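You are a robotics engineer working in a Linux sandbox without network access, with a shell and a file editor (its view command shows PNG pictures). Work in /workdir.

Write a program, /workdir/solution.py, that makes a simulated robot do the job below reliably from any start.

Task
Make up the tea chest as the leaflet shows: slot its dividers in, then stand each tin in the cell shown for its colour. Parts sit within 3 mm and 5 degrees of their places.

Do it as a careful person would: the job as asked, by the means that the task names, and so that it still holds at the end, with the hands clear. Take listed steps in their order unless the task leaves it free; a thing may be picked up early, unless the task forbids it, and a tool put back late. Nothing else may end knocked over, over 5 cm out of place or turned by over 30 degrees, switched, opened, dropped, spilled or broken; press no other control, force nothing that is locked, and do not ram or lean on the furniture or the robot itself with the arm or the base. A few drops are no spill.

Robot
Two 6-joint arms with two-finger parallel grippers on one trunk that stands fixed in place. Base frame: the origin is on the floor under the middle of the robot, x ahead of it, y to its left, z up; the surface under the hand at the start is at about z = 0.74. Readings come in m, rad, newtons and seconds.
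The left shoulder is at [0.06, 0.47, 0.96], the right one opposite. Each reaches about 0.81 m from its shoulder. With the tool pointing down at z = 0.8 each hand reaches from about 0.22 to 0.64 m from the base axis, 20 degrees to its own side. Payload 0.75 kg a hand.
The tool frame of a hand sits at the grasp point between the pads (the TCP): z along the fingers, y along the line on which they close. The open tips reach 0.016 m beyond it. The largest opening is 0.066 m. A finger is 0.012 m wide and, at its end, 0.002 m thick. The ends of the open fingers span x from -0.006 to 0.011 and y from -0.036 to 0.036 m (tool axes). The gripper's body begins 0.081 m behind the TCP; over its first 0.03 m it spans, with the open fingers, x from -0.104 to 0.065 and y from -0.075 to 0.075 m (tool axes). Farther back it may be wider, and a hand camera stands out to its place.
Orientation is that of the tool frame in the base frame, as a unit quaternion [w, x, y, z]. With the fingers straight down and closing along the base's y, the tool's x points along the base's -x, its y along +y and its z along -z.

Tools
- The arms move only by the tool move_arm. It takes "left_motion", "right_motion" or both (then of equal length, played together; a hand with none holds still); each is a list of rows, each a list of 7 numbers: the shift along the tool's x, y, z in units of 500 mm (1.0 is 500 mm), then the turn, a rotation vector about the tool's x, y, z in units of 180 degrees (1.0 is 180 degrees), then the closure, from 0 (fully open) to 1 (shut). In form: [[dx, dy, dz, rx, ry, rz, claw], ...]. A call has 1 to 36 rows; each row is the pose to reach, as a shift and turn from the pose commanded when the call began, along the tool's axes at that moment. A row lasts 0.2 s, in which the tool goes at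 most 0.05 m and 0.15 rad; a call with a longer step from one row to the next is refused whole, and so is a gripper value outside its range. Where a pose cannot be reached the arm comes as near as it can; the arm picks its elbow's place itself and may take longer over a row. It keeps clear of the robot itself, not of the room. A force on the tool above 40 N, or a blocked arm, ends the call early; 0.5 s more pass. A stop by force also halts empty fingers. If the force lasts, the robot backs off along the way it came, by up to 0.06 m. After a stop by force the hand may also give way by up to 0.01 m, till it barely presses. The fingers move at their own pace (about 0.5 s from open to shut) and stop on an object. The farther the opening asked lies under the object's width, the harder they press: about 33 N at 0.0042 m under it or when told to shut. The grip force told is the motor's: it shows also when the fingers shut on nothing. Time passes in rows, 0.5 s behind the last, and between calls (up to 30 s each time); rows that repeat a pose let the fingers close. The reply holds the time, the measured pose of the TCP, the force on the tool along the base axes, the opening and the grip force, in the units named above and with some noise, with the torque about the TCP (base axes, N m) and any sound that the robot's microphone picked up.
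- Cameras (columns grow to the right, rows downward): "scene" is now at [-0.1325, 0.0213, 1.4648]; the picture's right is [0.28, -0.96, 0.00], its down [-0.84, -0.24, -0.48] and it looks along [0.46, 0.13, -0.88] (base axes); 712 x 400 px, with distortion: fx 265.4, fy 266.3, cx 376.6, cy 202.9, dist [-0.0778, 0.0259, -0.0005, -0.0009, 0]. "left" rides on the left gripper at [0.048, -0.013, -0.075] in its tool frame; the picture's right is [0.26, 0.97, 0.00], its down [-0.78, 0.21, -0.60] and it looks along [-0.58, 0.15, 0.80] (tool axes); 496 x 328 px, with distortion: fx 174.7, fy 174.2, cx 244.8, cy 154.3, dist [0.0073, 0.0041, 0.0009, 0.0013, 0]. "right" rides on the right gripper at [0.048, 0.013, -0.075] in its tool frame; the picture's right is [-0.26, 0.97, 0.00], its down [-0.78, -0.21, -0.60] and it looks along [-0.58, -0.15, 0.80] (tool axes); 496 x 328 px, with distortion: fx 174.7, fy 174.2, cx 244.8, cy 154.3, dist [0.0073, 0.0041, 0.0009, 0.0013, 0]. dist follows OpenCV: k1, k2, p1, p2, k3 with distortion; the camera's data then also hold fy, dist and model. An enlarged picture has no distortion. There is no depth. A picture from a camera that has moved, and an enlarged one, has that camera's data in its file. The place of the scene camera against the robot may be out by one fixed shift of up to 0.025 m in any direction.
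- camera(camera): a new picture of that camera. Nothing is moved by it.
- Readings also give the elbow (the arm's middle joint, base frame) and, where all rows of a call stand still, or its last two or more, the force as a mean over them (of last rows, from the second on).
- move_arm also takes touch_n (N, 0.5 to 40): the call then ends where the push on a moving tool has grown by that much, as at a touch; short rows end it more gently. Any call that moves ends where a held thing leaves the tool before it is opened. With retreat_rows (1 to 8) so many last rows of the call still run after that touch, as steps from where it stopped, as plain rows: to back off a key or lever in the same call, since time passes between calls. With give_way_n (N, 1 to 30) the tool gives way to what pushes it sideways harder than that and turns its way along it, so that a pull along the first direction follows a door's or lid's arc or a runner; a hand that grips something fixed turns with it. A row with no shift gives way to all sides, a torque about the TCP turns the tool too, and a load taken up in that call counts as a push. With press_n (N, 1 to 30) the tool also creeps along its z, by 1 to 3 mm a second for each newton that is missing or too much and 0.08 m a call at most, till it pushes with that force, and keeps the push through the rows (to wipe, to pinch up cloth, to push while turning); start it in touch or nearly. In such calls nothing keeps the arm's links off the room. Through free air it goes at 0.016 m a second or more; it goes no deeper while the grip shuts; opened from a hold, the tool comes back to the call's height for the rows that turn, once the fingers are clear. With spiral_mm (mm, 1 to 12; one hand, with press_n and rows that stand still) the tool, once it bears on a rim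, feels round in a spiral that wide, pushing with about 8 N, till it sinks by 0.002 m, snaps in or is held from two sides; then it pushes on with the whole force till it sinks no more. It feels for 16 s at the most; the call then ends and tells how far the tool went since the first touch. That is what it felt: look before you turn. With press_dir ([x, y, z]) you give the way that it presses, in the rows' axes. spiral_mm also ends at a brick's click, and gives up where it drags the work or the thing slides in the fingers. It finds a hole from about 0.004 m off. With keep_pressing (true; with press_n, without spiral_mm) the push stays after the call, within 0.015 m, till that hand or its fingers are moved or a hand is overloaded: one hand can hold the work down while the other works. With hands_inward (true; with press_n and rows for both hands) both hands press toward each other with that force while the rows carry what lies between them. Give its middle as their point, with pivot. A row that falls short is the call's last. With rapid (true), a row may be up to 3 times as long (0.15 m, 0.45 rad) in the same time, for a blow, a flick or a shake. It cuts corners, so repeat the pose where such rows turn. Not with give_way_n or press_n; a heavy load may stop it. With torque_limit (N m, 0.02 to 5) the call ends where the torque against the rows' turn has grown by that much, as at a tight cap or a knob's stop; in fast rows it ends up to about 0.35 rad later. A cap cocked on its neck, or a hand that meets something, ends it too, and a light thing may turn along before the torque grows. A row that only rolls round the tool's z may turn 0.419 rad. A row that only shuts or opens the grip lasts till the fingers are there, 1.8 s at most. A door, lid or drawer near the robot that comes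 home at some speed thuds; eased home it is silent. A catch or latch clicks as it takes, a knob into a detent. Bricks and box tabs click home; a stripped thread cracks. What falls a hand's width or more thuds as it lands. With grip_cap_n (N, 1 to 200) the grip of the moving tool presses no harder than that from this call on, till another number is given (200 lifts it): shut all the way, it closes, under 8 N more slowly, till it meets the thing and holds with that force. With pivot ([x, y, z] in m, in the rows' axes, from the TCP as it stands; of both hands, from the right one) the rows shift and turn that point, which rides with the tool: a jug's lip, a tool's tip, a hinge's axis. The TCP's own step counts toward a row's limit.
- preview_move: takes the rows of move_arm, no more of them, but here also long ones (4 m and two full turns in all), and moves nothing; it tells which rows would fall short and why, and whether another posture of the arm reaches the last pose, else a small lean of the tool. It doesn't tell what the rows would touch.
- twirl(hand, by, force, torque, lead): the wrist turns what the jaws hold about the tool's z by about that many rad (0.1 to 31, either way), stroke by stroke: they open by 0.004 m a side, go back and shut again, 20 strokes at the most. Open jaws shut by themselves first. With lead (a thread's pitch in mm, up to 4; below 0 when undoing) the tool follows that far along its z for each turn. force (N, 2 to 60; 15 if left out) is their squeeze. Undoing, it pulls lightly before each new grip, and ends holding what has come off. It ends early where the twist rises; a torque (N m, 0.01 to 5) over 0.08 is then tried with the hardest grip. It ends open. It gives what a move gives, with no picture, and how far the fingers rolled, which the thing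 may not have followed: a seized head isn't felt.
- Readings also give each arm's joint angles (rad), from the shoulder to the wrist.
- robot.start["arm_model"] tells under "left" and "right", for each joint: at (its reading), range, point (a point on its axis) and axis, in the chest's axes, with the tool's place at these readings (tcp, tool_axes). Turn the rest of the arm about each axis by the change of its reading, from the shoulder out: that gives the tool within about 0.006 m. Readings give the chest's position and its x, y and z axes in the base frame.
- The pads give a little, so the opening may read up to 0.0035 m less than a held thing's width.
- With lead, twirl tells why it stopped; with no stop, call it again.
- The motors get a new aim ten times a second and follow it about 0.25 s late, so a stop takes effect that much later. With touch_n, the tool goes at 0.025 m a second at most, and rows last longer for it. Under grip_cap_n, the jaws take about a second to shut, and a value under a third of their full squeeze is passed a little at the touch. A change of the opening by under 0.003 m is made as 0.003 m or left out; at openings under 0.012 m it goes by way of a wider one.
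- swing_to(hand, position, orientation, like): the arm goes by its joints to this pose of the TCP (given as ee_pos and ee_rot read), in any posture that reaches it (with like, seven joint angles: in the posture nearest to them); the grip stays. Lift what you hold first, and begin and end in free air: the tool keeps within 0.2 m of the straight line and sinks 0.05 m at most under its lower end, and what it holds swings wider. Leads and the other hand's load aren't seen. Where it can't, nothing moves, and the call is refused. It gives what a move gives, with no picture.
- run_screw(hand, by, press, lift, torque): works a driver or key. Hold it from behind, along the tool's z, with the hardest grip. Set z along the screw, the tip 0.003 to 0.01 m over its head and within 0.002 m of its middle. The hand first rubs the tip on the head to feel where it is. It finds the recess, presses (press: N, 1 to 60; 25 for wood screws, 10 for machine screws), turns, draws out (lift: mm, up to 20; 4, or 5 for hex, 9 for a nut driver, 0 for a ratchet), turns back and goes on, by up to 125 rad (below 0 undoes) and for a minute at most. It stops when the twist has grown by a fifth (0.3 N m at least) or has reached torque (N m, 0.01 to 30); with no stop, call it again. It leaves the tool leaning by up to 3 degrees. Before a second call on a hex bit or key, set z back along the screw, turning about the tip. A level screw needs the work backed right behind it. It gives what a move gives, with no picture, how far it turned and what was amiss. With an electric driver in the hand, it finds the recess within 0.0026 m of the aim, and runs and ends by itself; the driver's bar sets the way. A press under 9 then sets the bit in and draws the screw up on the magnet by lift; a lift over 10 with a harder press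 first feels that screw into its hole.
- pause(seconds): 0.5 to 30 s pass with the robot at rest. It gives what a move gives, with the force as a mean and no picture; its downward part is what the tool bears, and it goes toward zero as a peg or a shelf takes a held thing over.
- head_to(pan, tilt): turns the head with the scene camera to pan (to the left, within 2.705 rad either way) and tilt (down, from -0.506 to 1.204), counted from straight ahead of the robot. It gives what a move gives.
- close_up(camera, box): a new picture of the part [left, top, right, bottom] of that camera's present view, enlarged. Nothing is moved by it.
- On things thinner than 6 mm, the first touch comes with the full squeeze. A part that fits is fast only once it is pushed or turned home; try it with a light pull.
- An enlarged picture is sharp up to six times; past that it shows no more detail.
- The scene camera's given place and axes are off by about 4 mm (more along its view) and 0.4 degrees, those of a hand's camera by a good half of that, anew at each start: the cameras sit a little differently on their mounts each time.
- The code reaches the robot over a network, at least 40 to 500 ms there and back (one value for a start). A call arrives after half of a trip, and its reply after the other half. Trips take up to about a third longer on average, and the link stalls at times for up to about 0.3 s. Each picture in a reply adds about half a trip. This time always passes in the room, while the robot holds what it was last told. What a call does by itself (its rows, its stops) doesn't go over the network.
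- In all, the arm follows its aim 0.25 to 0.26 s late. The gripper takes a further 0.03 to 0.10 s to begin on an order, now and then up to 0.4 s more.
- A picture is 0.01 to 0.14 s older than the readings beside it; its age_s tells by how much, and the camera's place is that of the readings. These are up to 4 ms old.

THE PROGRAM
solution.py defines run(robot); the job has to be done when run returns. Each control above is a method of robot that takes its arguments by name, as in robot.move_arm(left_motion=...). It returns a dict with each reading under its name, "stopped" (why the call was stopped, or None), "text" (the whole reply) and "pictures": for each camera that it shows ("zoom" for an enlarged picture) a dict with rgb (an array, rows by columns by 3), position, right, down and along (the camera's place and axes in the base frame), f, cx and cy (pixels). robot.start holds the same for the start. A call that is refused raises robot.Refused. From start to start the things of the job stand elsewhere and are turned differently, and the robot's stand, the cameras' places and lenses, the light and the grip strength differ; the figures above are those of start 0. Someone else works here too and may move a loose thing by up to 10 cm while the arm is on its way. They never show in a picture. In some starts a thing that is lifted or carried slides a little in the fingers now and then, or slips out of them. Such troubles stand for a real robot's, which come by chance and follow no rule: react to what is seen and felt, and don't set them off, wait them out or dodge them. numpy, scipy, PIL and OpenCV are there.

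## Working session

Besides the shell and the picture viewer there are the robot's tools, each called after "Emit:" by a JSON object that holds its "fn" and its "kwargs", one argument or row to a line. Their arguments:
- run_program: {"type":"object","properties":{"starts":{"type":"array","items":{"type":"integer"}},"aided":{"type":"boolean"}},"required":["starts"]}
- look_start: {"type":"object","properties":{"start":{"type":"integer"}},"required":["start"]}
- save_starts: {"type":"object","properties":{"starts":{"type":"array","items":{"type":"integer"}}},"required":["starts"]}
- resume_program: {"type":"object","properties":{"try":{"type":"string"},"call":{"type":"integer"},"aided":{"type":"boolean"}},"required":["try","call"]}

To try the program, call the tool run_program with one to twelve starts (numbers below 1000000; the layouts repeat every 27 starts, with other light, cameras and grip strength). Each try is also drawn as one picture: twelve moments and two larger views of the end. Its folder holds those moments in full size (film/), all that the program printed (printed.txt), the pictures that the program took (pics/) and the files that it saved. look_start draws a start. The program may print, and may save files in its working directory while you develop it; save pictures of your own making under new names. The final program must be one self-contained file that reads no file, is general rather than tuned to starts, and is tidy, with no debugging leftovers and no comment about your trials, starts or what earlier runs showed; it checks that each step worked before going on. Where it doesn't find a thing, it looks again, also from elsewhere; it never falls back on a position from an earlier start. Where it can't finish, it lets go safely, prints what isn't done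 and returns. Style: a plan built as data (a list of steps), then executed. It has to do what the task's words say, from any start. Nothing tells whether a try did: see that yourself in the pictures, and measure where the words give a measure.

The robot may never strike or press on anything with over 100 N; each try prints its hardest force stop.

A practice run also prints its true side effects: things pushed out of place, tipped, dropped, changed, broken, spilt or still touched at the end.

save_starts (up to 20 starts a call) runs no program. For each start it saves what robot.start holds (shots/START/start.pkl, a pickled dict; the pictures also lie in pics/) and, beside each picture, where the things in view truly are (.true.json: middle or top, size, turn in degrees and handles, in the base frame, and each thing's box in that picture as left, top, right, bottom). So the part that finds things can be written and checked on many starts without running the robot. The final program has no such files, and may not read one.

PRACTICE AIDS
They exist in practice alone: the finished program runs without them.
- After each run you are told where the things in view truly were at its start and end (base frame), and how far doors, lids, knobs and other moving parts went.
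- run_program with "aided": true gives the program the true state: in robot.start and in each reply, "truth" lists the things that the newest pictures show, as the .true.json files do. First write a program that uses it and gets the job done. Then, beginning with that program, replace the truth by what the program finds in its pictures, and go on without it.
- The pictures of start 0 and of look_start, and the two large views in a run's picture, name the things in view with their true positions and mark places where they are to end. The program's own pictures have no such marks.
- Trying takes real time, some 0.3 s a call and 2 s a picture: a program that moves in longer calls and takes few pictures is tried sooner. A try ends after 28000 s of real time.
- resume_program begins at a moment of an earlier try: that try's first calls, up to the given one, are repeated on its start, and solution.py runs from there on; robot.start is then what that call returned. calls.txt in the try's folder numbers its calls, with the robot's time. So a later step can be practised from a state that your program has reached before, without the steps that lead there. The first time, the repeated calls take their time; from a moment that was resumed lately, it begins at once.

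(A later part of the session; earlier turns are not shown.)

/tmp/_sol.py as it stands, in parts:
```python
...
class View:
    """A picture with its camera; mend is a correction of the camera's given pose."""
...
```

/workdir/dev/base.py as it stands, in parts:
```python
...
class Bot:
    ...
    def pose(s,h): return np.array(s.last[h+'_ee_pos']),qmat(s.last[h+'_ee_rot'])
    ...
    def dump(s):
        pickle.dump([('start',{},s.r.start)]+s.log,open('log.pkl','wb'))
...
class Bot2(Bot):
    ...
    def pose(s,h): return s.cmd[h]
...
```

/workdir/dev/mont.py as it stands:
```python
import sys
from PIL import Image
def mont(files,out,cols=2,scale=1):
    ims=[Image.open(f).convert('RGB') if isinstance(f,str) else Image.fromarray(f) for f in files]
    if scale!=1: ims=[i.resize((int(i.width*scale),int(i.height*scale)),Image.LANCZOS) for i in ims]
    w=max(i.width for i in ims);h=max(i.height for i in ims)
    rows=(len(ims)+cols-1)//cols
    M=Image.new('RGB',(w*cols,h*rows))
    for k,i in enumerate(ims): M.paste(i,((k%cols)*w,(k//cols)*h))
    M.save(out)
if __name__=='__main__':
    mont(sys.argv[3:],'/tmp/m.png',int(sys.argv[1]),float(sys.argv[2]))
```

```bash
cd /workdir && cat src/e_survey.py src/f_plan.py dev/trace.py dev/pl.py dev/dbg.py
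```

```text
# ---------------------------------------------------------------- finding things by their colours

GRID_STEP = 0.003
GRID = np.stack(np.meshgrid(np.arange(0.09, 0.90, GRID_STEP), np.arange(-0.63, 0.66, GRID_STEP), [TABLE],
                            indexing="ij"), -1)[:, :, 0]
PALETTE = {"grey": GREY, "bamboo": BAMBOO, "walnut": WALNUT, "slate": SLATE, **TIN_COLOURS}
PANEL_MIDDLE, PANEL_SCALE = np.array([0.1353, 0.063, 0]), 0.55

Found = namedtuple("Found", "score pose")


def tone(colour):
    """Redness and blueness against green, and brightness, as logarithms."""
    level = np.log(colour)
    return np.stack([level[..., 0] - level[..., 1], level[..., 2] - level[..., 1], level[..., 1]], -1)


def unlikeness(tones, colour):
    """How far the tones are from a colour in light or shade, in squared likely deviations."""
    wanted = tone(np.array(colour))
    strength, hue = np.linalg.norm(wanted[:2]), np.arctan2(wanted[1], wanted[0])
    off = tones[..., :2] - wanted[:2]
    along = off @ [np.cos(hue), np.sin(hue)] / (0.022 + 0.27 * strength)
    across = off @ [-np.sin(hue), np.cos(hue)] / (0.022 + 0.09 * strength)
    shade = 0.08 if colour == GREY else 0.25
    return along ** 2 + across ** 2 + ((tones[..., 2] - wanted[2] + shade) / (0.15 + shade)) ** 2


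def ring(radius, height, count=8):
    angle = np.arange(count) * 2 * np.pi / count
    return np.c_[radius * np.cos(angle), radius * np.sin(angle), np.full(count, height)]


def frame(half_x, half_y, height):
    """Points round a rectangle."""
    return np.array([(x * half_x, y * half_y, height) for x in np.linspace(-1, 1, 7) for y in np.linspace(-1, 1, 4)
                     if abs(x) == 1 or abs(y) == 1])


class Survey:
    """Looks for things on the table in one picture."""

    def __init__(self, view):
        self.view = view
        table = view.project(GRID[60:190:4, 40:390:4].reshape(-1, 3))
        white = np.median(view.sample(table[view.shows(table)]), axis=0)
        self.tones = tone((view.smooth + 4) / (white + 4))
        odds = {name: np.exp(-0.5 * unlikeness(self.tones, colour)) for name, colour in PALETTE.items()}
        total = sum(odds.values()) + 0.002
        self.shares = {name: odd / total for name, odd in odds.items()}
        self.shares["black"] = self.shares["black"] + 0.5 * self.shares["slate"]
        self.shares["ink"] = 1 - self.shares["grey"]
        self.pixels = {}

    def share(self, name, points):
        """How much of these points shows that colour."""
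        return self.view.sample(self.view.project(points), self.shares[name].astype(np.float32)).mean()

    def scan(self, name, inside, outside, yaws=(0.0,), allowed=True):
        """The place where that colour shows at the inside points and not at the outside ones."""
        image = (self.shares[name] * self.view.clear).astype(np.float32)
        points = np.vstack([inside, outside])
        weights = np.r_[np.full(len(inside), 1 / len(inside)), np.full(len(outside), -1 / len(outside))]
        heights = np.round(points[:, 2] / 0.002).astype(int)
        layers = {}
        for height in set(heights):
            if height not in self.pixels:
                self.pixels[height] = self.view.project(GRID + Z * height * 0.002).astype(np.float32)
            layers[height] = np.pad(cv2.remap(image, self.pixels[height], None, cv2.INTER_LINEAR), 100)
        best = Found(-1.0, None)
        for yaw in yaws:
            total = np.zeros(GRID.shape[:2], np.float32)
            steps = np.round(points @ turn(Z * yaw).T / GRID_STEP).astype(int) + 100
            for (i, j, _), height, weight in zip(steps, heights, weights):
                total += np.float32(weight) * layers[height][i:i + len(total), j:j + total.shape[1]]
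            total = cv2.GaussianBlur(total, (0, 0), 0.8) * allowed
            index = np.unravel_index(total.argmax(), total.shape)
            if total[index] > best.score:
                best = Found(total[index], Pose(GRID[index], turn(Z * yaw)))
        return best

    def chest(self):
        a, b = CHEST_L / 2, CHEST_W / 2
        inside = np.vstack([frame(a - 0.005, b - 0.005, height) for height in (RIM, 0.004)])
        outside = np.vstack([frame(a + 0.007, b + 0.007, height) for height in (RIM, 0)])
        return self.scan("bamboo", inside, outside, np.arange(0, 180, 3) * DEG)

    def stand(self, dividers):
        inside, outside = [], []
        for shape, pose in dividers:
            half = shape.length / 2
            inside.append(pose([(x * (half - 0.005), 0, z) for x in np.linspace(-1, 1, 6) for z in (0.022, 0.034)]))
            outside.append(pose([(x * (half + 0.009), 0, z) for x in (-1, 1) for z in (0.022, 0.034)]))
            outside.append(pose([(x * half, 0, BOARD_H + 0.006) for x in (-0.8, 0, 0.8)]))
        return self.scan("walnut", np.vstack(inside), np.vstack(outside), np.arange(0, 360, 4) * DEG)

    def tin(self, colour, allowed):
        inside = np.vstack([ring(0.017, TIN_H), ring(0.013, 0.044, 4), ring(0.013, 0.022, 4), ring(0.013, 0.004, 4)])
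        return self.scan(colour, inside, ring(0.033, TIN_H, 12), allowed=allowed)

    def leaflet(self):
        a, b = PANEL_SCALE * CHEST_L / 2, PANEL_SCALE * CHEST_W / 2
        figures = [(x + dx, y - dx / 3, 0) for x, y in ((-0.136, 0.192), (-0.136, 0.075), (0, 0.066))
                   for dx in (-0.033, 0, 0.033)]
        paper = [(x, y, 0) for x in (-0.206, -0.071) for y in (0.075, 0.11, 0.16, 0.22)]
        inside = np.vstack([PANEL_MIDDLE + frame(a - 0.004, b - 0.004, 0), figures])
        outside = np.vstack([PANEL_MIDDLE + frame(a + 0.006, b + 0.006, 0), paper])
        return self.scan("ink", SHEET(inside), SHEET(outside), np.arange(-140, -39, 2.5) * DEG)

    def layout(self, leaflet):
        """The colour that the leaflet's view from above shows in each cell, and how well they all match."""
        discs = [leaflet(SHEET(PANEL_MIDDLE + PANEL_SCALE * cell + ring(0.005, 0))) for cell in CELLS]
        tones = np.median(self.view.sample(self.view.project(discs), self.tones.astype(np.float32)), axis=1)
        inks = np.array([tone(np.array(colour)) for colour in TIN_COLOURS.values()]) - [0, 0, 0.35]
        misses = np.linalg.norm((tones[:, None] - inks) * [1, 0.6, 0.4], axis=2)
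        cells, chosen = linear_sum_assignment(misses)
        return [list(TIN_COLOURS)[k] for k in chosen], misses[cells, chosen].max()
# ---------------------------------------------------------------- choosing grasps

Hold = namedtuple("Hold", "pose cost")
Leg = namedtuple("Leg", "cost arm hold source target")
Handling = namedtuple("Handling", "holds spins width pick_opening release_opening")

LEANS = np.array([0, 10, 20, 29, 37, 46, 57, 68]) * DEG
CARRY = FLOOR + TIN_H + 0.014


def hold_at(point, lean, cost=0.0):
    """A part's pose in the tool frame with the pads at that point of it."""
    R = hand_axes(0, lean)
    return Hold(Pose(point - R @ PAD, R).inv(), cost + (lean / (20 * DEG)) ** 2)


def divider_handling(offsets):
    holds = [hold_at(np.array([x, 0, BOARD_H - 0.009]), lean, cost) for x, cost in offsets for lean in LEANS[:5]]
    return Handling(holds, (0, np.pi), BOARD_T, 0.024, 0.016)


TIN_HANDLING = Handling([hold_at(Z * (TIN_H - 0.014), lean) for lean in LEANS], np.arange(24) * 15 * DEG,
                        2 * TIN_R, WIDEST, 0.054)
HANDLING = {LONG: divider_handling([(-0.015, 0), (0.015, 0), (-0.035, 0.7), (0.035, 0.7)]),
            SHORT: divider_handling([(-0.022, 0), (0.024, 0.2), (-0.038, 0.7), (0.038, 0.7)]),
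            **dict.fromkeys(TINS.values(), TIN_HANDLING)}


def spun(pose, angle):
    return pose @ Pose(R=turn(Z * angle))


def carried(pose):
    """The pose of a part lifted to where it passes over everything."""
    return pose.shifted(Z * (TABLE + CARRY - pose.p[2]))


def stance(arm, pose, hold, spins, opening, obstacles):
    """The easiest of a part's like poses for the arm to hold it in, with its cost."""
    best, points = (np.inf, None), hand_points(opening)
    options = [spun(pose, spin) for spin in spins]
    for option in sorted(options, key=lambda option: arm.chain.stretch(option @ hold.inv())):
        low, high = option @ hold.inv(), carried(option) @ hold.inv()
        cost = arm.strain(high)
        if cost < best[0] and np.isfinite(arm.strain(low)):
            room = min(clearance(tool(points), obstacles) for tool in (low, high))
            if room > MM and cost + 4 * MM / room < best[0]:
                best = cost + 4 * MM / room, option
    return best


def best_leg(arms, shape, source, target, obstacles):
    """The easiest way for one arm to take a part from source to target."""
    handling, best = HANDLING[shape], Leg(np.inf, None, None, None, None)
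    for hold in sorted(handling.holds, key=lambda hold: hold.cost):
        for arm in arms:
            if hold.cost < best.cost:
                taking, start = stance(arm, source, hold.pose, handling.spins, handling.pick_opening, obstacles)
                if hold.cost + taking < best.cost:
                    leaving, end = stance(arm, target, hold.pose, handling.spins, handling.release_opening, obstacles)
                    if hold.cost + taking + leaving < best.cost:
                        best = Leg(hold.cost + taking + leaving, arm, hold.pose, start, end)
    return best


def free_spots(arms, near, obstacles, count=3):
    """Clear places on the table that these arms reach with ease."""
    spots = GRID[40:170:5, 60:380:5].reshape(-1, 3)
    room = np.min([shape.distance(pose.inv()(spots + Z * height))
                   for shape, pose in obstacles for height in (0.015, 0.06)], axis=0)
    far = np.max([np.linalg.norm((spots - arm.chain.shoulder)[:, :2], axis=1) for arm in arms], axis=0)
    cost = np.maximum(far, 0.5) + 0.15 * np.linalg.norm(spots - near, axis=1) - 0.7 * np.minimum(room, 0.075)
    chosen = []
    for k in np.argsort(cost):
        if room[k] > TIN_R + 0.02 and all(np.linalg.norm(spots[k] - spot.p) > 0.06 for spot in chosen):
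            chosen.append(Pose(spots[k]))
        if len(chosen) == count:
            break
    return chosen


def first_leg(arms, shape, source, target, obstacles):
    """The way straight to the target or, where that is too hard, the way to a stop on the table."""
    best = best_leg(arms, shape, source, target, obstacles)
    if best.cost > 5.5 and isinstance(shape, Tin):
        for first in arms:
            for second in arms:
                for spot in free_spots((first, second), target.p, obstacles):
                    leg = best_leg([first], shape, source, spot, obstacles)
                    if leg.cost + 2 < best.cost:
                        total = leg.cost + 2 + best_leg([second], shape, spot, target, obstacles).cost
                        best = leg._replace(cost=total) if total < best.cost else best
    if not np.isfinite(best.cost):
        raise Trouble("no arm has a clear way to take it there")
    return best


def hardship(arms, shape, place, chests):
    """For each pose of the chest, how hard the place in it is to reach."""
    handling = HANDLING[shape]
    spins = (np.arange(4) * 90 + [[30], [45], [60]]).ravel() * DEG if isinstance(shape, Tin) else handling.spins
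    raised = place.shifted(Z * (CARRY - place.p[2]))
    wrists = np.array([(spun(raised, spin) @ hold.pose.inv())(arms[0].chain.wrist)
                       for hold in handling.holds for spin in spins])
    costs = np.repeat([hold.cost for hold in handling.holds], len(spins))
    shoulders = np.array([[chest.inv()(arm.chain.shoulder) for arm in arms] for chest in chests])
    stretch = np.linalg.norm(shoulders[:, :, None] - wrists, axis=3)
    total = costs + (np.maximum(stretch - 0.5, 0) / 0.06) ** 2 + np.maximum(stretch - REACH + 0.004, 0) / 0.002
    return total.min((1, 2))
import pickle as _pk, traceback as _tb, os as _os, time as _time
np.set_printoptions(precision=2, suppress=True, linewidth=200)
_LOG = []; _F = None; _N = [0]; _T = [0, 0]; _MOVES = []; _TR = [[]]
def _say(*a):
    print(f'[{_N[0]} {_T[0]:.0f}s]', *a, file=_F, flush=True)
class _Proxy:
    def __init__(s, r): s.r = r; s.start = r.start; s.Refused = r.Refused
    def __getattr__(s, n):
        def f(**k):
            _N[0] += 1
            r = getattr(s.r, n)(**k); _T[0] = r.get('time_s', _T[0])
            _LOG.append((n, k, {a: b for a, b in r.items() if a != 'pictures'}))
            if r.get('truth'): _TR[0] = r['truth']
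            if r.get('stopped'): _say('STOPPED', n, r['stopped'])
            if 'sound' in r.get('text', '').lower() or 'heard' in r.get('text', '').lower(): _say('SOUND', [l for l in r['text'].split('\n') if 'sound' in l.lower() or 'heard' in l.lower()])
            return r
        return f
def _overlay(v, movers, others):
    sc = 2
    im = (255 * (cv2.resize(v.rgb, None, fx=sc, fy=sc, interpolation=cv2.INTER_CUBIC) / 255) ** .8).astype(np.uint8)
    cs, _ = cv2.findContours(cv2.resize(v.clear, None, fx=sc, fy=sc, interpolation=cv2.INTER_NEAREST), cv2.RETR_LIST, cv2.CHAIN_APPROX_NONE)
    cv2.drawContours(im, cs, -1, (255, 0, 255), 1)
    for u in visible_edges(v, movers, others, 3.0)[1]:
        cv2.circle(im, (int(((u[0] + .5) * sc - .5) * 8), int(((u[1] + .5) * sc - .5) * 8)), 6, (0, 255, 0), -1, cv2.LINE_AA, 3)
    return im
_run0 = Fitter.run
def _frun(s, *a, **k):
    f = _run0(s, *a, **k); p = s.movers[0].pose; sh = s.movers[0].shape
    nm = {id(CHEST): 'chest', id(STAND): 'stand', id(LONG): 'long', id(SHORT): 'short'}.get(id(sh), 'tin')
    _T[1] += 1
    mv = [Body(b.shape, f.move @ b.pose) for b in s.movers]; ot = s.others + [Body(b.shape, f.move @ b.pose) for b in s.riders]
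    for i, v in enumerate(s.views): cv2.imwrite(f'fit_{_T[1]:03d}_{i}.jpg', _overlay(v, mv, ot)[..., ::-1], [1, 88])
    sd = np.sqrt(np.diag(f.spread)) * [1e3, 1e3, 1e3, 57.3, 57.3, 57.3] if f.spread is not None else None
    _say(f'  fit{_T[1]} {nm} v{len(s.views)} sc {f.score:.2f} n {f.count} d', (f.move(p.p) - p.p) @ p.R * 1e3, turn_vector(f.move.R) @ p.R / DEG, 'sd', sd)
    return f
Fitter.run = _frun
_play0 = Arm.play
def _play(s, path, free=True):
    q0, l0 = s.q.copy(), (s.sag.copy(), s.play_width.copy())
    _play0(s, path, free)
    _MOVES.append((s.side, q0, np.array(path), s.aim.copy(), s.q.copy(), free, s.held, l0))
    g = s.chain.forward(path[-1] + s.offsets)[0]; t = s.tool
    _say(f'    {s.side[0]} n{len(path)} {"free" if free else "cont"} err', (t.p - g.p) * 1e3, turn_vector(t.R @ g.R.T) / DEG, 'dq', np.round((s.q - path[-1]) * 1e3, 1), 'z %.1f op %.1f' % ((t.p[2] - TABLE) * 1e3, s.opening * 1e3))
Arm.play = _play
def _wrap(cls, n):
    f0 = getattr(cls, n)
    def f(s, *a, **k):
        _say(n.upper(), *[x if isinstance(x, str) else getattr(x, 'side', '') if not isinstance(x, Leg) else f'{x.arm.side} cost {x.cost:.1f} lean {np.degrees(np.arccos(min(1,-x.hold.R[2,2]))):.0f} grip {x.hold.inv()(PAD)*1e3}' for x in a])
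        try: r = f0(s, *a, **k)
        except Trouble as e:
            if not hasattr(e, 'said'): _say('TROUBLE', e); e.said = 1
            raise
        if n == 'take_bearings': _say('offsets', [a.offsets * 1e3 for a in s.arms], 'mounts', [(a.mount.p - MOUNTS[a.side].p) * 1e3 for a in s.arms], 'chest', s.chest.p * 1e3, s.chest.yaw / DEG, 'shift', s.scene_shift * 1e3)
        if n == 'observe':
            h = a[0].hold; _say('hold: pad in part', h.inv()(PAD) * 1e3, 'lat', round(h(h.inv()(PAD) * [1, 0, 1])[1] * 1e3, 2), 'roll,yaw', h.R[[2, 0], 1] / DEG, 'lean', round(np.arctan2(h.R[0, 2], -h.R[2, 2]) / DEG, 2))
            for t in _TR[0]:
                if a[0].held.split()[-2] in t['name'] and t['centre'][2] > .79: _say('   truth', t['centre'], t['yaw'], t['tilt'], 'mine', (a[0].tool @ h)(SHAPES[a[0].held].centre) * 1e3)
        if n == 'reconcile': _say('miss', round(r, 2))
        return r
    setattr(cls, n, f)
for _n in 'take_bearings reconcile survey take observe enter press_home slot lower set_down confirm let_go recover shift_chest'.split():
    if hasattr(Job, _n): _wrap(Job, _n)
_real_run = run
def run(robot):
    global _F
    _F = open('trace.txt', 'w'); t0 = _time.time()
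    try: _real_run(_Proxy(robot))
    except Exception:
        _say(_tb.format_exc()); print(_tb.format_exc()[-300:])
    finally:
        _say('END real', round(_time.time() - t0)); _pk.dump((_LOG, _MOVES), open('log2.pkl', 'wb'))
import sys,time; sys.path.insert(0,'dev')
from dbg import *
LAY='green yellow red cream blue black orange purple'.split()
class R: pass
for s in map(int,sys.argv[1:]):
    d=pickle.load(open(f'shots/{s}/start.pkl','rb')); r=R(); r.start=d
    T=[]
    for f in glob.glob(f'shots/{s}/pics/*.true.json'):
        j=json.load(open(f)); T+=j if isinstance(j,list) else j['things']
    for f in glob.glob(f'runs/*_start{s}/log.pkl')[-1:]:
        T+=[t for e in pickle.load(open(f,'rb'))[:7] for t in e[2].get('truth',[])]
    B=truth_bodies({t['name']:t for t in T}.values()); arms=[Arm(r,'left'),Arm(r,'right')]
    st=B['long'].pose@RACKED[0].pose.inv(); B={k:v for k,v in B.items() if k in TINS or k=='chest'}; B['stand']=Body(STAND,st); B['plate']=PLATE
    for k,b in enumerate(RACKED): B[k]=Body(b.shape,st@b.pose)
    C=B['chest'].pose; t0=time.time()
    steps=[(0,Pose(Z*FLOOR))]+[(k+1,Pose((x*PITCH,0,FLOOR),turn(Z*np.pi/2))) for k,x in enumerate((-1,0,1))]
    tins=[(n,Pose(c+Z*FLOOR)) for n,c in zip(LAY,CELLS)]
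    H={n:hardship(arms if n in TINS else arms[:1],TINS[n] if n in TINS else B[n].shape,p,[C])[0] for n,p in steps+tins}
    o=f'{s} H {np.array(list(H.values())).round(1)}\n   '
    for n,p in steps+sorted(tins,key=lambda t:-H[t[0]]):
        if n not in B: o+=f'{n}? ';continue
        sh,src=B.pop(n); o+=f' {str(n)[:3]}:'
        try:
          for _ in range(3):
            l=first_leg(arms,sh,src,C@p,list(B.values())); lean=np.degrees(np.arccos(min(1,-l.hold.R[2,2])))
            o+=f'{l.arm.side[0]}{lean:.0f}({l.cost:.1f})'; src=l.target
            if np.linalg.norm(src.p-(C@p).p)<.001: break
        except Trouble:
            o+='XXX'
            if os.environ.get('V'):
              hd=HANDLING[sh]
              for h in hd.holds:
                print("S",h.cost,[stance(arms[0],P,h.pose,hd.spins,op,list(B.values()))[0] for P,op in((src,hd.pick_opening),(C@p,hd.release_opening))],[arms[0].strain(spun(C@p,3.1416)@h.pose.inv())])
                for P,op in((src,hd.pick_opening),(C@p,hd.release_opening)):
                  for sp in hd.spins[:2]:
                    t=spun(P,sp)@h.pose.inv(); hi=carried(spun(P,sp))@h.pose.inv()
                    if arms[0].chain.stretch(hi)<.6: print(round(h.cost,1),op,round(sp),round(arms[0].chain.stretch(hi),3),arms[0].chain.inverse(hi),arms[0].chain.inverse(t),round(clearance(t(hand_points(op)),list(B.values())),4))
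        B[n]=Body(sh,C@p)
    print(o,f'{time.time()-t0:.0f}s',flush=True)
import sys,glob,pickle,json,os
import numpy as np, cv2
sys.path.insert(0,'/workdir/dev')
from mont import mont
np.set_printoptions(precision=2,suppress=True,linewidth=200)
_src=''.join(open(f).read() for f in sorted(glob.glob('/workdir/src/*.py')))
open('/tmp/_sol.py','w').write(_src)
exec(compile(_src,'/tmp/_sol.py','exec'))
def qpose(r,h):
    q=r[h+'_ee_rot']; return Pose(r[h+'_ee_pos'],Rotation.from_quat([q[1],q[2],q[3],q[0]]).as_matrix())
def overlay(v,movers,others=(),sc=2,im=None,col=(0,255,0),gamma=1):
    if im is None:
        im=(255*(cv2.resize(v.rgb,None,fx=sc,fy=sc,interpolation=cv2.INTER_CUBIC)/255)**gamma).astype(np.uint8)
        cs,_=cv2.findContours(cv2.resize(v.clear,None,fx=sc,fy=sc,interpolation=cv2.INTER_NEAREST),cv2.RETR_LIST,cv2.CHAIN_APPROX_NONE)
        cv2.drawContours(im,cs,-1,(255,0,255),1)
    if len(movers):
        for u in visible_edges(v,movers,others,3.0)[1]:
            cv2.circle(im,(int(((u[0]+.5)*sc-.5)*8),int(((u[1]+.5)*sc-.5)*8)),6,col,-1,cv2.LINE_AA,3)
    return im

def truth_bodies(truth):
    out={}
    k=0
    for t in truth:
        n=t['name'];c=t['centre'];y=t['yaw']*DEG
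        if 'chest' in n: out['chest']=Body(CHEST,on_table(*c[:2],y))
        elif 'stand' in n: out['stand']=Body(STAND,on_table(*c[:2],y))
        elif 'long' in n: out['long']=Body(LONG,on_table(*c[:2],y,c[2]-.76))
        elif 'short' in n: out[f'short{k}']=Body(SHORT,on_table(*c[:2],y,c[2]-.76));k+=1
        elif 'tin' in n and n.split()[0] in TINS: out[n.split()[0]]=Body(TINS[n.split()[0]],on_table(*c[:2]))
    return out
```

```bash
cd /workdir && wc runs/019_start2/trace.txt && tail -90 runs/019_start2/trace.txt | cut -c1-220
```

```text
  336  6181 30761 runs/019_start2/trace.txt
[177 331s]     r n6 cont err [0.86 0.74 2.58] [ 0.17 -0.38  0.05] dq [ 1.2 -8.4 -0.8 -0.7  2.   0.9] z 84.5 op 44.5
[178 333s]     r n6 free err [-0.44  0.06  1.64] [ 0.47 -0.37  0.21] dq [ -2.1 -10.2   5.3   5.4  -4.5  -8.9] z 152.0 op 44.5
[178 333s] SET_DOWN right 
[179 336s]     r n12 free err [-1.86 -1.28 -2.02] [-0.7   0.28  0.1 ] dq [ 2.4  4.8 -1.4 -0.1  9.8  0.8] z 148.3 op 44.5
[180 338s]     r n7 free err [ 0.52 -0.37 -0.96] [-0.1   0.06  0.21] dq [-1.4  2.4 -1.   0.4  0.6 -5.2] z 74.7 op 44.5
[181 340s]     r n7 cont err [ 1.16 -1.43 -0.57] [-0.01 -0.17 -0.04] dq [-2.1 -2.5  7.  -3.2 -5.5  0. ] z 62.1 op 44.5
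[181 340s] LET_GO right
[183 343s]     r n6 cont err [-0.51 -1.32 -4.52] [-0.79  0.14  0.16] dq [ 1.1 11.4 -4.7 -3.4  7.1 -0.3] z 82.4 op 54.6
[184 345s]     r n3 free err [-0.53 -1.12 -3.9 ] [-0.13  0.11 -0.08] dq [-0.2  2.9  8.6  1.  -8.7  0.8] z 108.5 op 54.6
[184 345s] TAKE red tin left cost 1.3 lean 10 grip [ 0.  0. 52.]
[185 351s]     r n24 free err [-0.46  1.24  0.91] [-0.05 -0.15  0.19] dq [ 4.5 -4.6  0.1  0.2  1.7  1.2] z 340.8 op 54.6
[186 356s]     l n22 free err [-0.85 -0.04 -1.12] [ 0.06 -0.12 -0.32] dq [ 2.2  0.9  2.4 -1.9 -3.  -2.9] z 125.0 op 65.9
[187 356s]   fit58 tin v1 sc 0.66 n 62 d [ 2.05  2.95 -1.27] [ 0.04  0.09 -0.  ] sd [0.35 0.32 0.74 0.23 0.27 0.3 ]
[188 358s]     l n5 free err [-0.23 -0.87  0.23] [-0.15 -0.07 -0.19] dq [ 1.   0.3 -1.2  0.5 -1.8 -2.8] z 83.4 op 65.9
[189 359s]     l n3 free err [0.03 0.4  0.02] [-0.08  0.24  0.15] dq [-2.  -0.8  1.6  5.5 -0.1 -2.3] z 69.2 op 65.9
[190 360s]     l n3 free err [ 0.2   2.09 -1.74] [0.5  0.17 0.06] dq [-1.8  2.6  0.8 -1.4  5.7  0.5] z 61.4 op 65.9
[192 364s]     l n6 cont err [ 0.26 -1.83  0.19] [-0.23  0.03 -0.11] dq [ 0.1  3.2 -6.2  3.  -0.2 -3.4] z 81.4 op 44.5
[193 366s]     l n6 free err [ 0.2  -1.29  2.72] [-0.52 -0.37  0.32] dq [ 2.  -6.   1.9 -3.5 -7.3  8.4] z 151.9 op 44.5
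[193 366s] LOWER left 
[194 368s]     l n8 free err [0.44 2.37 0.16] [ 0.07  0.14 -0.04] dq [-4.5 -2.1  2.9  1.3  2.2 -5.5] z 149.3 op 44.5
[194 368s] OBSERVE left  
[195 368s]   fit59 chest v1 sc 0.67 n 348 d [ 0.5  -0.28 -0.09] [-0.01 -0.06  0.25] sd [0.13 0.13 0.26 0.16 0.19 0.09]
[196 368s]   fit60 chest v1 sc 0.80 n 702 d [ 1.53 -0.85  0.46] [ 0.39 -0.1  -0.31] sd [0.29 0.13 0.35 0.09 0.05 0.07]
[196 368s]   fit61 tin v2 sc 0.45 n 98 d [-0.9   0.56  2.43] [0.05 1.3  0.01] sd [0.39 0.26 0.46 0.33 0.24 0.21]
[196 368s] hold: pad in part [-1.29 -0.86 47.25] lat 0.86 roll,yaw [-0.19 -0.05] lean -10.95
[196 368s]    truth [0.486, 0.133, 0.859] -131.0 0 mine [491.52 142.05 862.28]
[196 368s] ENTER left  
[197 372s]     l n7 free err [0.92 0.93 0.31] [0.19 0.22 0.1 ] dq [-2.2  3.4 -7.9 -0.9  9.7  0.6] z 116.6 op 44.5
[198 373s]     l n3 free err [ 0.5  -1.05 -0.03] [-0.21 -0.1  -0.34] dq [-0.1  1.6 -2.2  3.6 -2.4 -7.7] z 110.3 op 44.5
[199 375s]     l n7 cont err [-0.26 -0.24  1.07] [-0.18 -0.25 -0.36] dq [ 0.3 -4.7  5.4  1.6 -5.5 -7.3] z 99.4 op 44.5
[199 375s] PRESS_HOME left 
[200 377s]     l n6 cont err [-0.27  0.11 -0.66] [-0.11 -0.01 -0.16] dq [-0.6 -0.4  3.5  2.7 -3.9 -5. ] z 83.4 op 44.5
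[201 379s]     l n5 cont err [-0.24  0.23 -0.63] [ 0.13  0.01 -0.03] dq [ 0.5  0.8  0.5 -2.1  0.1  1.1] z 70.1 op 44.5
[202 380s]     l n2 cont err [ 0.51 -1.43  4.07] [-0.12 -0.53 -0.42] dq [ 2.6 -7.6  0.  -3.6 -0.9 -3. ] z 69.4 op 44.5
[202 380s] LET_GO left
[204 383s]     l n6 cont err [-0.38 -1.06  0.79] [-0.22 -0.02  0.06] dq [ 1.1 -1.7  0.7  3.1 -1.7  0.6] z 92.1 op 54.2
[205 384s]     l n3 free err [ 0.55 -0.71  0.5 ] [ 0.   -0.15 -0.15] dq [ 0.9  1.1 -3.6 -1.5  0.5 -1.2] z 122.6 op 54.2
[205 384s] CONFIRM left red tin 
[207 385s]   fit62 chest v1 sc 0.70 n 385 d [0.03 0.25 0.16] [0.17 0.06 0.01] sd [0.12 0.12 0.2  0.14 0.16 0.08]
[207 385s]   fit63 tin v1 sc 0.70 n 49 d [ 0.11 -1.7  -0.38] [ 0.24  0.07 -0.  ] sd [0.87 0.88 0.69 0.72 0.72 1.  ]
[207 385s] TAKE purple tin right cost 4.9 lean 29 grip [ 0.  0. 52.]
[208 390s]     l n17 free err [-2.47 -1.87  5.25] [ 0.7  -1.55  0.38] dq [  4.7 -27.9   1.5  -1.   -3.4  11.2] z 345.2 op 65.9
[210 399s]     r n36 free err [0.41 1.5  0.86] [-0.08  0.03  0.16] dq [ 1.5  1.9 -7.3  6.2  6.1 -8.1] z 126.8 op 65.5
[211 399s]   fit64 tin v1 sc 0.67 n 51 d [ 0.53 -1.88 -1.26] [-0.   -0.01 -0.  ] sd [0.59 0.39 0.59 0.29 0.29 0.3 ]
[212 401s]     r n5 free err [ 0.46 -0.27  1.86] [ 0.14 -0.12 -0.21] dq [-0.6 -4.8  0.8 -2.2  1.7  4.8] z 84.8 op 65.5
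[213 402s]     r n4 free err [ 0.84 -0.39 -0.45] [ 0.09 -0.04 -0.26] dq [-1.6  1.8 -0.4 -8.5 -1.6 11.4] z 68.5 op 65.5
[214 404s]     r n2 free err [0.07 0.22 0.1 ] [ 0.1  -0.03  0.11] dq [-0.6 -0.2  0.6 -0.  -2.9 -1.4] z 63.0 op 65.5
[216 408s]     r n6 cont err [0.51 1.27 1.38] [ 0.08 -0.26  0.18] dq [ 1.7 -1.2 -2.4 -6.2  0.1  3.6] z 84.3 op 44.5
[217 410s]     r n6 free err [-1.17 -0.68 -1.25] [-0.02  0.09  0.36] dq [ -0.9  -1.2   6.2   5.9  -5.5 -10.5] z 149.6 op 44.5
[217 410s] LOWER right 
[218 413s]     r n12 free err [-1.23 -2.31 -5.13] [-0.71  0.51 -0.4 ] dq [ 0.5  3.3  5.9 -3.2  6.6  8.3] z 145.8 op 44.5
[218 413s] OBSERVE right  
[219 413s]   fit65 chest v1 sc 0.72 n 327 d [ 0.75 -0.77 -0.08] [ 0.04  0.08 -0.06] sd [0.18 0.22 0.27 0.13 0.17 0.08]
[220 413s]   fit66 chest v1 sc 0.80 n 638 d [ 0.61 -0.08  0.04] [ 0.39 -0.26 -0.23] sd [0.35 0.16 0.42 0.1  0.05 0.07]
[220 413s]   fit67 tin v2 sc 0.62 n 89 d [ 3.02 -0.35  0.2 ] [-0.14 -0.62 -0.05] sd [0.25 0.17 0.3  0.49 0.26 0.24]
[220 413s] hold: pad in part [-1.74  1.1  51.28] lat -1.1 roll,yaw [ 0.2  -0.15] lean -28.27
[220 413s]    truth [0.435, 0.075, 0.855] 106.0 1 mine [441.06  82.38 854.7 ]
[220 413s] ENTER right  
[221 416s]     r n6 free err [-0.15 -0.15 -3.56] [-0.39  0.26  0.1 ] dq [-0.2  9.7 -9.4  1.8  7.7 -3.3] z 116.4 op 44.5
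[222 417s]     r n1 free err [-1.37  0.22 -4.54] [0.05 0.12 0.47] dq [  0.2   1.7  11.9   6.5 -13.8  -9.1] z 109.5 op 44.5
[223 418s]     r n4 cont err [ 0.19 -0.08  0.9 ] [ 0.   -0.41  0.47] dq [ 0.1 -4.6  7.5 -2.6 -7.4 -7.7] z 102.9 op 44.5
[223 418s] PRESS_HOME right 
[224 420s]     r n6 cont err [-0.05 -1.49 -1.18] [-0.21 -0.1   0.14] dq [-0.7 -3.5 10.5 -2.7 -5.2 -2.1] z 86.5 op 44.5
[225 422s]     r n5 cont err [-0.01 -0.7  -1.83] [-0.06  0.22 -0.13] dq [-1.1  2.1  1.2  2.5 -0.2  0.5] z 72.4 op 44.5
[226 423s]     r n2 cont err [ 0.13 -0.12  1.11] [-0.06  0.22 -0.14] dq [-0.7  0.5 -5.9  2.9  8.4  0.2] z 70.1 op 44.5
[226 423s] LET_GO right
[228 427s]     r n6 cont err [-1.08 -0.86 -7.2 ] [-0.59  0.32  0.  ] dq [ 1.1 11.9 -2.3 -1.7  2.1  1.5] z 87.7 op 54.2
[229 429s]     r n3 free err [-1.35 -0.57 -6.6 ] [-0.26  0.25  0.37] dq [ 0.1  5.3 10.2  4.3 -9.8 -7.2] z 111.1 op 54.2
[229 429s] CONFIRM right purple tin 
[231 430s]   fit68 chest v1 sc 0.65 n 340 d [ 0.46 -0.34 -0.01] [-0.01  0.05 -0.11] sd [0.18 0.21 0.26 0.14 0.15 0.08]
[231 430s]   fit69 tin v1 sc 0.63 n 48 d [ 0.39 -0.27 -3.19] [ 0.4   1.84 -0.01] sd [0.94 0.89 0.69 0.67 0.61 1.  ]
[231 430s] TROUBLE the purple tin is not seated
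[231 430s] Traceback (most recent call last):
  File "solution.py", line 1415, in run
    try: _real_run(_Proxy(robot))
         ~~~~~~~~~^^^^^^^^^^^^^^^
  File "solution.py", line 1345, in run
    job.put_in(name, place)
    ~~~~~~~~~~^^^^^^^^^^^^^
  File "solution.py", line 1323, in put_in
    self.confirm(leg.arm, name, place)
    ~~~~~~~~~~~~^^^^^^^^^^^^^^^^^^^^^^
  File "solution.py", line 1397, in f
    try: r = f0(s, *a, **k)
             ~~^^^^^^^^^^^^
  File "solution.py", line 1309, in confirm
    raise Trouble(f"the {name} is not seated")
<run_path>.Trouble: the purple tin is not seated

[231 430s] END real 321
```

```bash
cd /workdir && python dev/mont.py 2 0.9 runs/019_start2/fit_069_0.jpg runs/019_start2/fit_063_0.jpg runs/019_start2/fit_061_0.jpg runs/019_start2/fit_061_1.jpg && grep -E "tin v|hold:|truth|TAKE|SET_DOWN|CONFIRM" runs/019_start2/trace.txt | cut -c1-200
```

```text
[0 0s] TAKE_BEARINGS
[26 65s] TAKE long divider left cost 0.9 lean 0 grip [-15.   0.  31.]
[39 97s] hold: pad in part [-15.71   0.1   29.26] lat -0.1 roll,yaw [0.26 0.06] lean 0.13
[39 97s]    truth [0.458, 0.155, 0.846] 91.0 0 mine [461.61 163.42 847.44]
[43 100s] hold: pad in part [-15.28  -0.01  29.72] lat 0.01 roll,yaw [0.29 0.13] lean 0.13
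[43 100s]    truth [0.458, 0.154, 0.828] 91.0 3 mine [461.77 163.39 828.05]
[54 118s] CONFIRM left long divider 
[56 119s] TAKE first short divider left cost 1.0 lean 0 grip [-22.   0.  31.]
[68 140s] hold: pad in part [-19.92  -0.01  30.4 ] lat 0.01 roll,yaw [ 0.15 -0.  ] lean 0.52
[68 140s]    truth [0.453, 0.199, 0.847] -29.0 0 mine [455.79 207.22 847.14]
[72 144s] hold: pad in part [-20.23   0.14  30.09] lat -0.14 roll,yaw [0.27 0.09] lean 0.38
[72 144s]    truth [0.455, 0.21, 0.828] 2.0 4 mine [457.8  217.93 828.59]
[87 173s] CONFIRM left first short divider 
[89 174s] TAKE second short divider left cost 1.1 lean 0 grip [-22.   0.  31.]
[101 196s] hold: pad in part [-21.58  -0.1   30.6 ] lat 0.1 roll,yaw [0.21 0.01] lean 0.24
[101 196s]    truth [0.448, 0.141, 0.845] -43.0 0 mine [452.37 148.99 845.04]
[105 200s] hold: pad in part [-21.27   0.25  30.43] lat -0.25 roll,yaw [0.18 0.1 ] lean 0.14
[105 200s]    truth [0.455, 0.156, 0.83] 1.0 5 mine [459.01 163.71 830.02]
[116 222s] CONFIRM left second short divider 
[118 223s] TAKE third short divider left cost 1.4 lean 10 grip [-22.   0.  31.]
[130 248s] hold: pad in part [-20.74   0.02  31.67] lat -0.02 roll,yaw [0.14 0.03] lean -9.62
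[130 248s]    truth [0.453, 0.088, 0.844] -43.0 0 mine [458.04  96.43 844.15]
[134 253s] hold: pad in part [-20.72  -0.02  32.01] lat 0.02 roll,yaw [0.24 0.08] lean -9.57
[134 253s]    truth [0.458, 0.103, 0.826] 3.0 4 mine [463.7  110.84 825.95]
[145 274s] CONFIRM left third short divider 
[147 275s] TAKE cream tin left cost 4.6 lean 29 grip [ 0.  0. 52.]
[149 279s]   fit51 tin v1 sc 0.50 n 51 d [-0.82  1.64 -0.41] [ 0.02 -0.01  0.  ] sd [0.54 0.6  0.9  0.29 0.3  0.3 ]
[158 291s]   fit54 tin v2 sc 0.57 n 91 d [ 1.45  0.38 -0.38] [0.21 0.25 0.08] sd [0.23 0.23 0.26 0.38 0.24 0.25]
[158 291s] hold: pad in part [-2.04 -0.72 51.21] lat 0.72 roll,yaw [-0.25 -0.11] lean -29.36
[158 291s]    truth [0.49, 0.077, 0.861] -172.0 1 mine [496.96  85.68 861.05]
[167 306s] CONFIRM left cream tin 
[169 308s]   fit56 tin v1 sc 0.60 n 52 d [-1.01 -0.3  -0.58] [ 0.22 -0.53  0.  ] sd [0.94 0.93 0.82 0.65 0.71 1.  ]
[169 308s] TAKE red tin right cost 3.9 lean 0 grip [ 0.  0. 52.]
[172 323s]   fit57 tin v1 sc 0.84 n 52 d [ 1.19 -1.84 -1.7 ] [-0.03 -0.09  0.  ] sd [0.4  0.37 0.65 0.29 0.27 0.3 ]
[178 333s] SET_DOWN right 
[184 345s] TAKE red tin left cost 1.3 lean 10 grip [ 0.  0. 52.]
[187 356s]   fit58 tin v1 sc 0.66 n 62 d [ 2.05  2.95 -1.27] [ 0.04  0.09 -0.  ] sd [0.35 0.32 0.74 0.23 0.27 0.3 ]
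[196 368s]   fit61 tin v2 sc 0.45 n 98 d [-0.9   0.56  2.43] [0.05 1.3  0.01] sd [0.39 0.26 0.46 0.33 0.24 0.21]
[196 368s] hold: pad in part [-1.29 -0.86 47.25] lat 0.86 roll,yaw [-0.19 -0.05] lean -10.95
[196 368s]    truth [0.486, 0.133, 0.859] -131.0 0 mine [491.52 142.05 862.28]
[205 384s] CONFIRM left red tin 
[207 385s]   fit63 tin v1 sc 0.70 n 49 d [ 0.11 -1.7  -0.38] [ 0.24  0.07 -0.  ] sd [0.87 0.88 0.69 0.72 0.72 1.  ]
[207 385s] TAKE purple tin right cost 4.9 lean 29 grip [ 0.  0. 52.]
[211 399s]   fit64 tin v1 sc 0.67 n 51 d [ 0.53 -1.88 -1.26] [-0.   -0.01 -0.  ] sd [0.59 0.39 0.59 0.29 0.29 0.3 ]
[220 413s]   fit67 tin v2 sc 0.62 n 89 d [ 3.02 -0.35  0.2 ] [-0.14 -0.62 -0.05] sd [0.25 0.17 0.3  0.49 0.26 0.24]
[220 413s] hold: pad in part [-1.74  1.1  51.28] lat -1.1 roll,yaw [ 0.2  -0.15] lean -28.27
[220 413s]    truth [0.435, 0.075, 0.855] 106.0 1 mine [441.06  82.38 854.7 ]
[229 429s] CONFIRM right purple tin 
[231 430s]   fit69 tin v1 sc 0.63 n 48 d [ 0.39 -0.27 -3.19] [ 0.4   1.84 -0.01] sd [0.94 0.89 0.69 0.67 0.61 1.  ]
```

View /tmp/m.png

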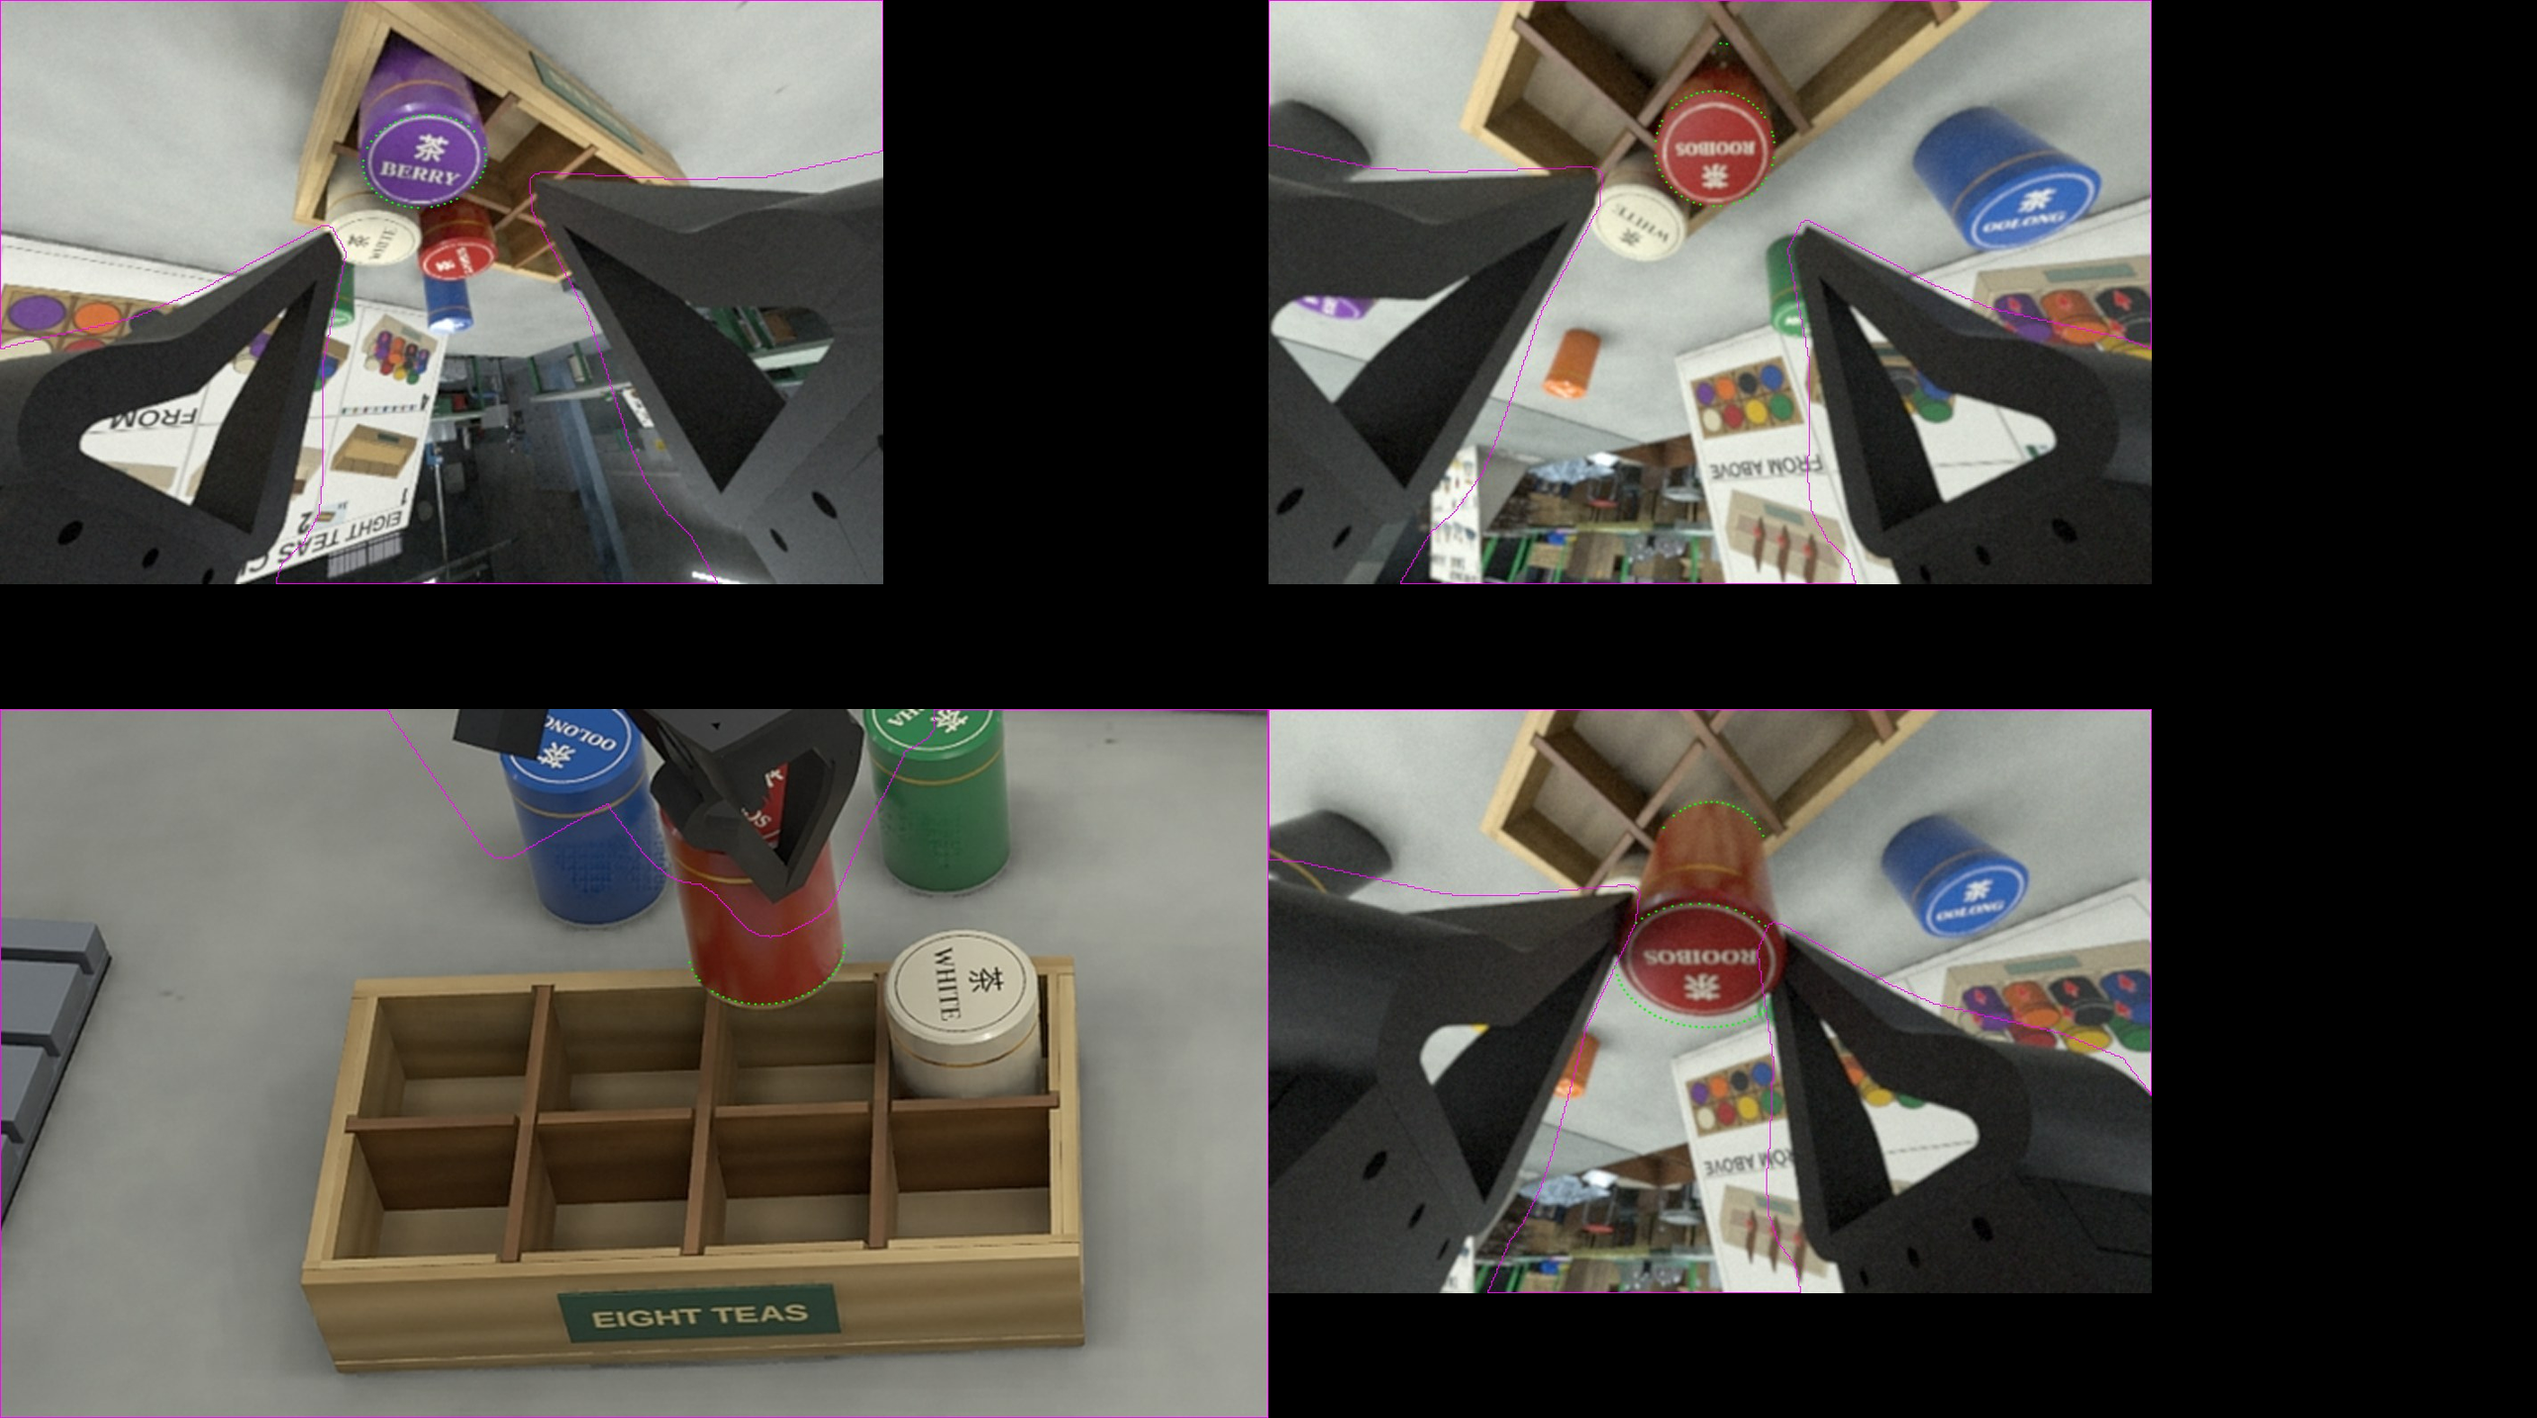

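```bash
cd /workdir && df -h . | tail -1 && du -sh runs/019_start2 && ls runs/019_start2/pics | head -8 && ls runs/019_start2/pics | wc -l && cat runs/019_start2/calls.txt | sed -n 195,200p | cut -c1-150; ls runs/019_start2/pics | tail -12; cat $(ls runs/019_start2/pics/*.json | tail -1) | head -c 700
```

```text
/dev/vda        252G  1.9G   80G   3% /
28M	runs/019_start2
000_left.json
000_left.png
000_right.json
000_right.png
000_scene.json
000_scene.png
005_scene.json
005_scene.png
106
195 368.4 s camera
196 368.8 s close_up
197 371.9 s move_arm
198 373.1 s move_arm
199 375.1 s move_arm
200 376.9 s move_arm
233_zoom.json
233_zoom.png
245_left.json
245_left.png
250_right.json
250_right.png
258_right.json
258_right.png
259_zoom.json
259_zoom.png
271_right.json
271_right.png
{"position": [0.3722, 0.0236, 0.8977], "right": [-0.5602, 0.826, 0.0622], "down": [0.4188, 0.2176, 0.8817], "along": [0.7148, 0.5199, -0.4679], "f": 174.7, "cx": 244.8, "cy": 154.3, "fy": 174.2, "dist": [0.0073, 0.0041, 0.0009, 0.0013, 0], "model": "radial", "age_s": 0.045}
```

```bash
cd /workdir && cat > /tmp/ring.py <<'E'
import sys; sys.path.insert(0,'dev')
from dbg import *
def load(p):
    j=json.load(open(p+'.json')); j['rgb']=cv2.imread(p+'.png')[...,::-1].copy(); return View(j)
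v=load('runs/019_start2/pics/259_zoom'); v.smooth=v.rgb.astype(np.float32)
def backp(u,z):
    d=v.pose.R@np.r_[(np.array(u)-v.c)/v.f,1]; return v.pose.p+d*(z-v.pose.p[2])/d[2]
cv2.imwrite('/tmp/z.png',cv2.resize(v.rgb[...,::-1],None,fx=2,fy=2,interpolation=cv2.INTER_CUBIC))
pickle.dump(0,open('/tmp/x','wb'))
E
python /tmp/ring.py
```

```text
(no output)
```

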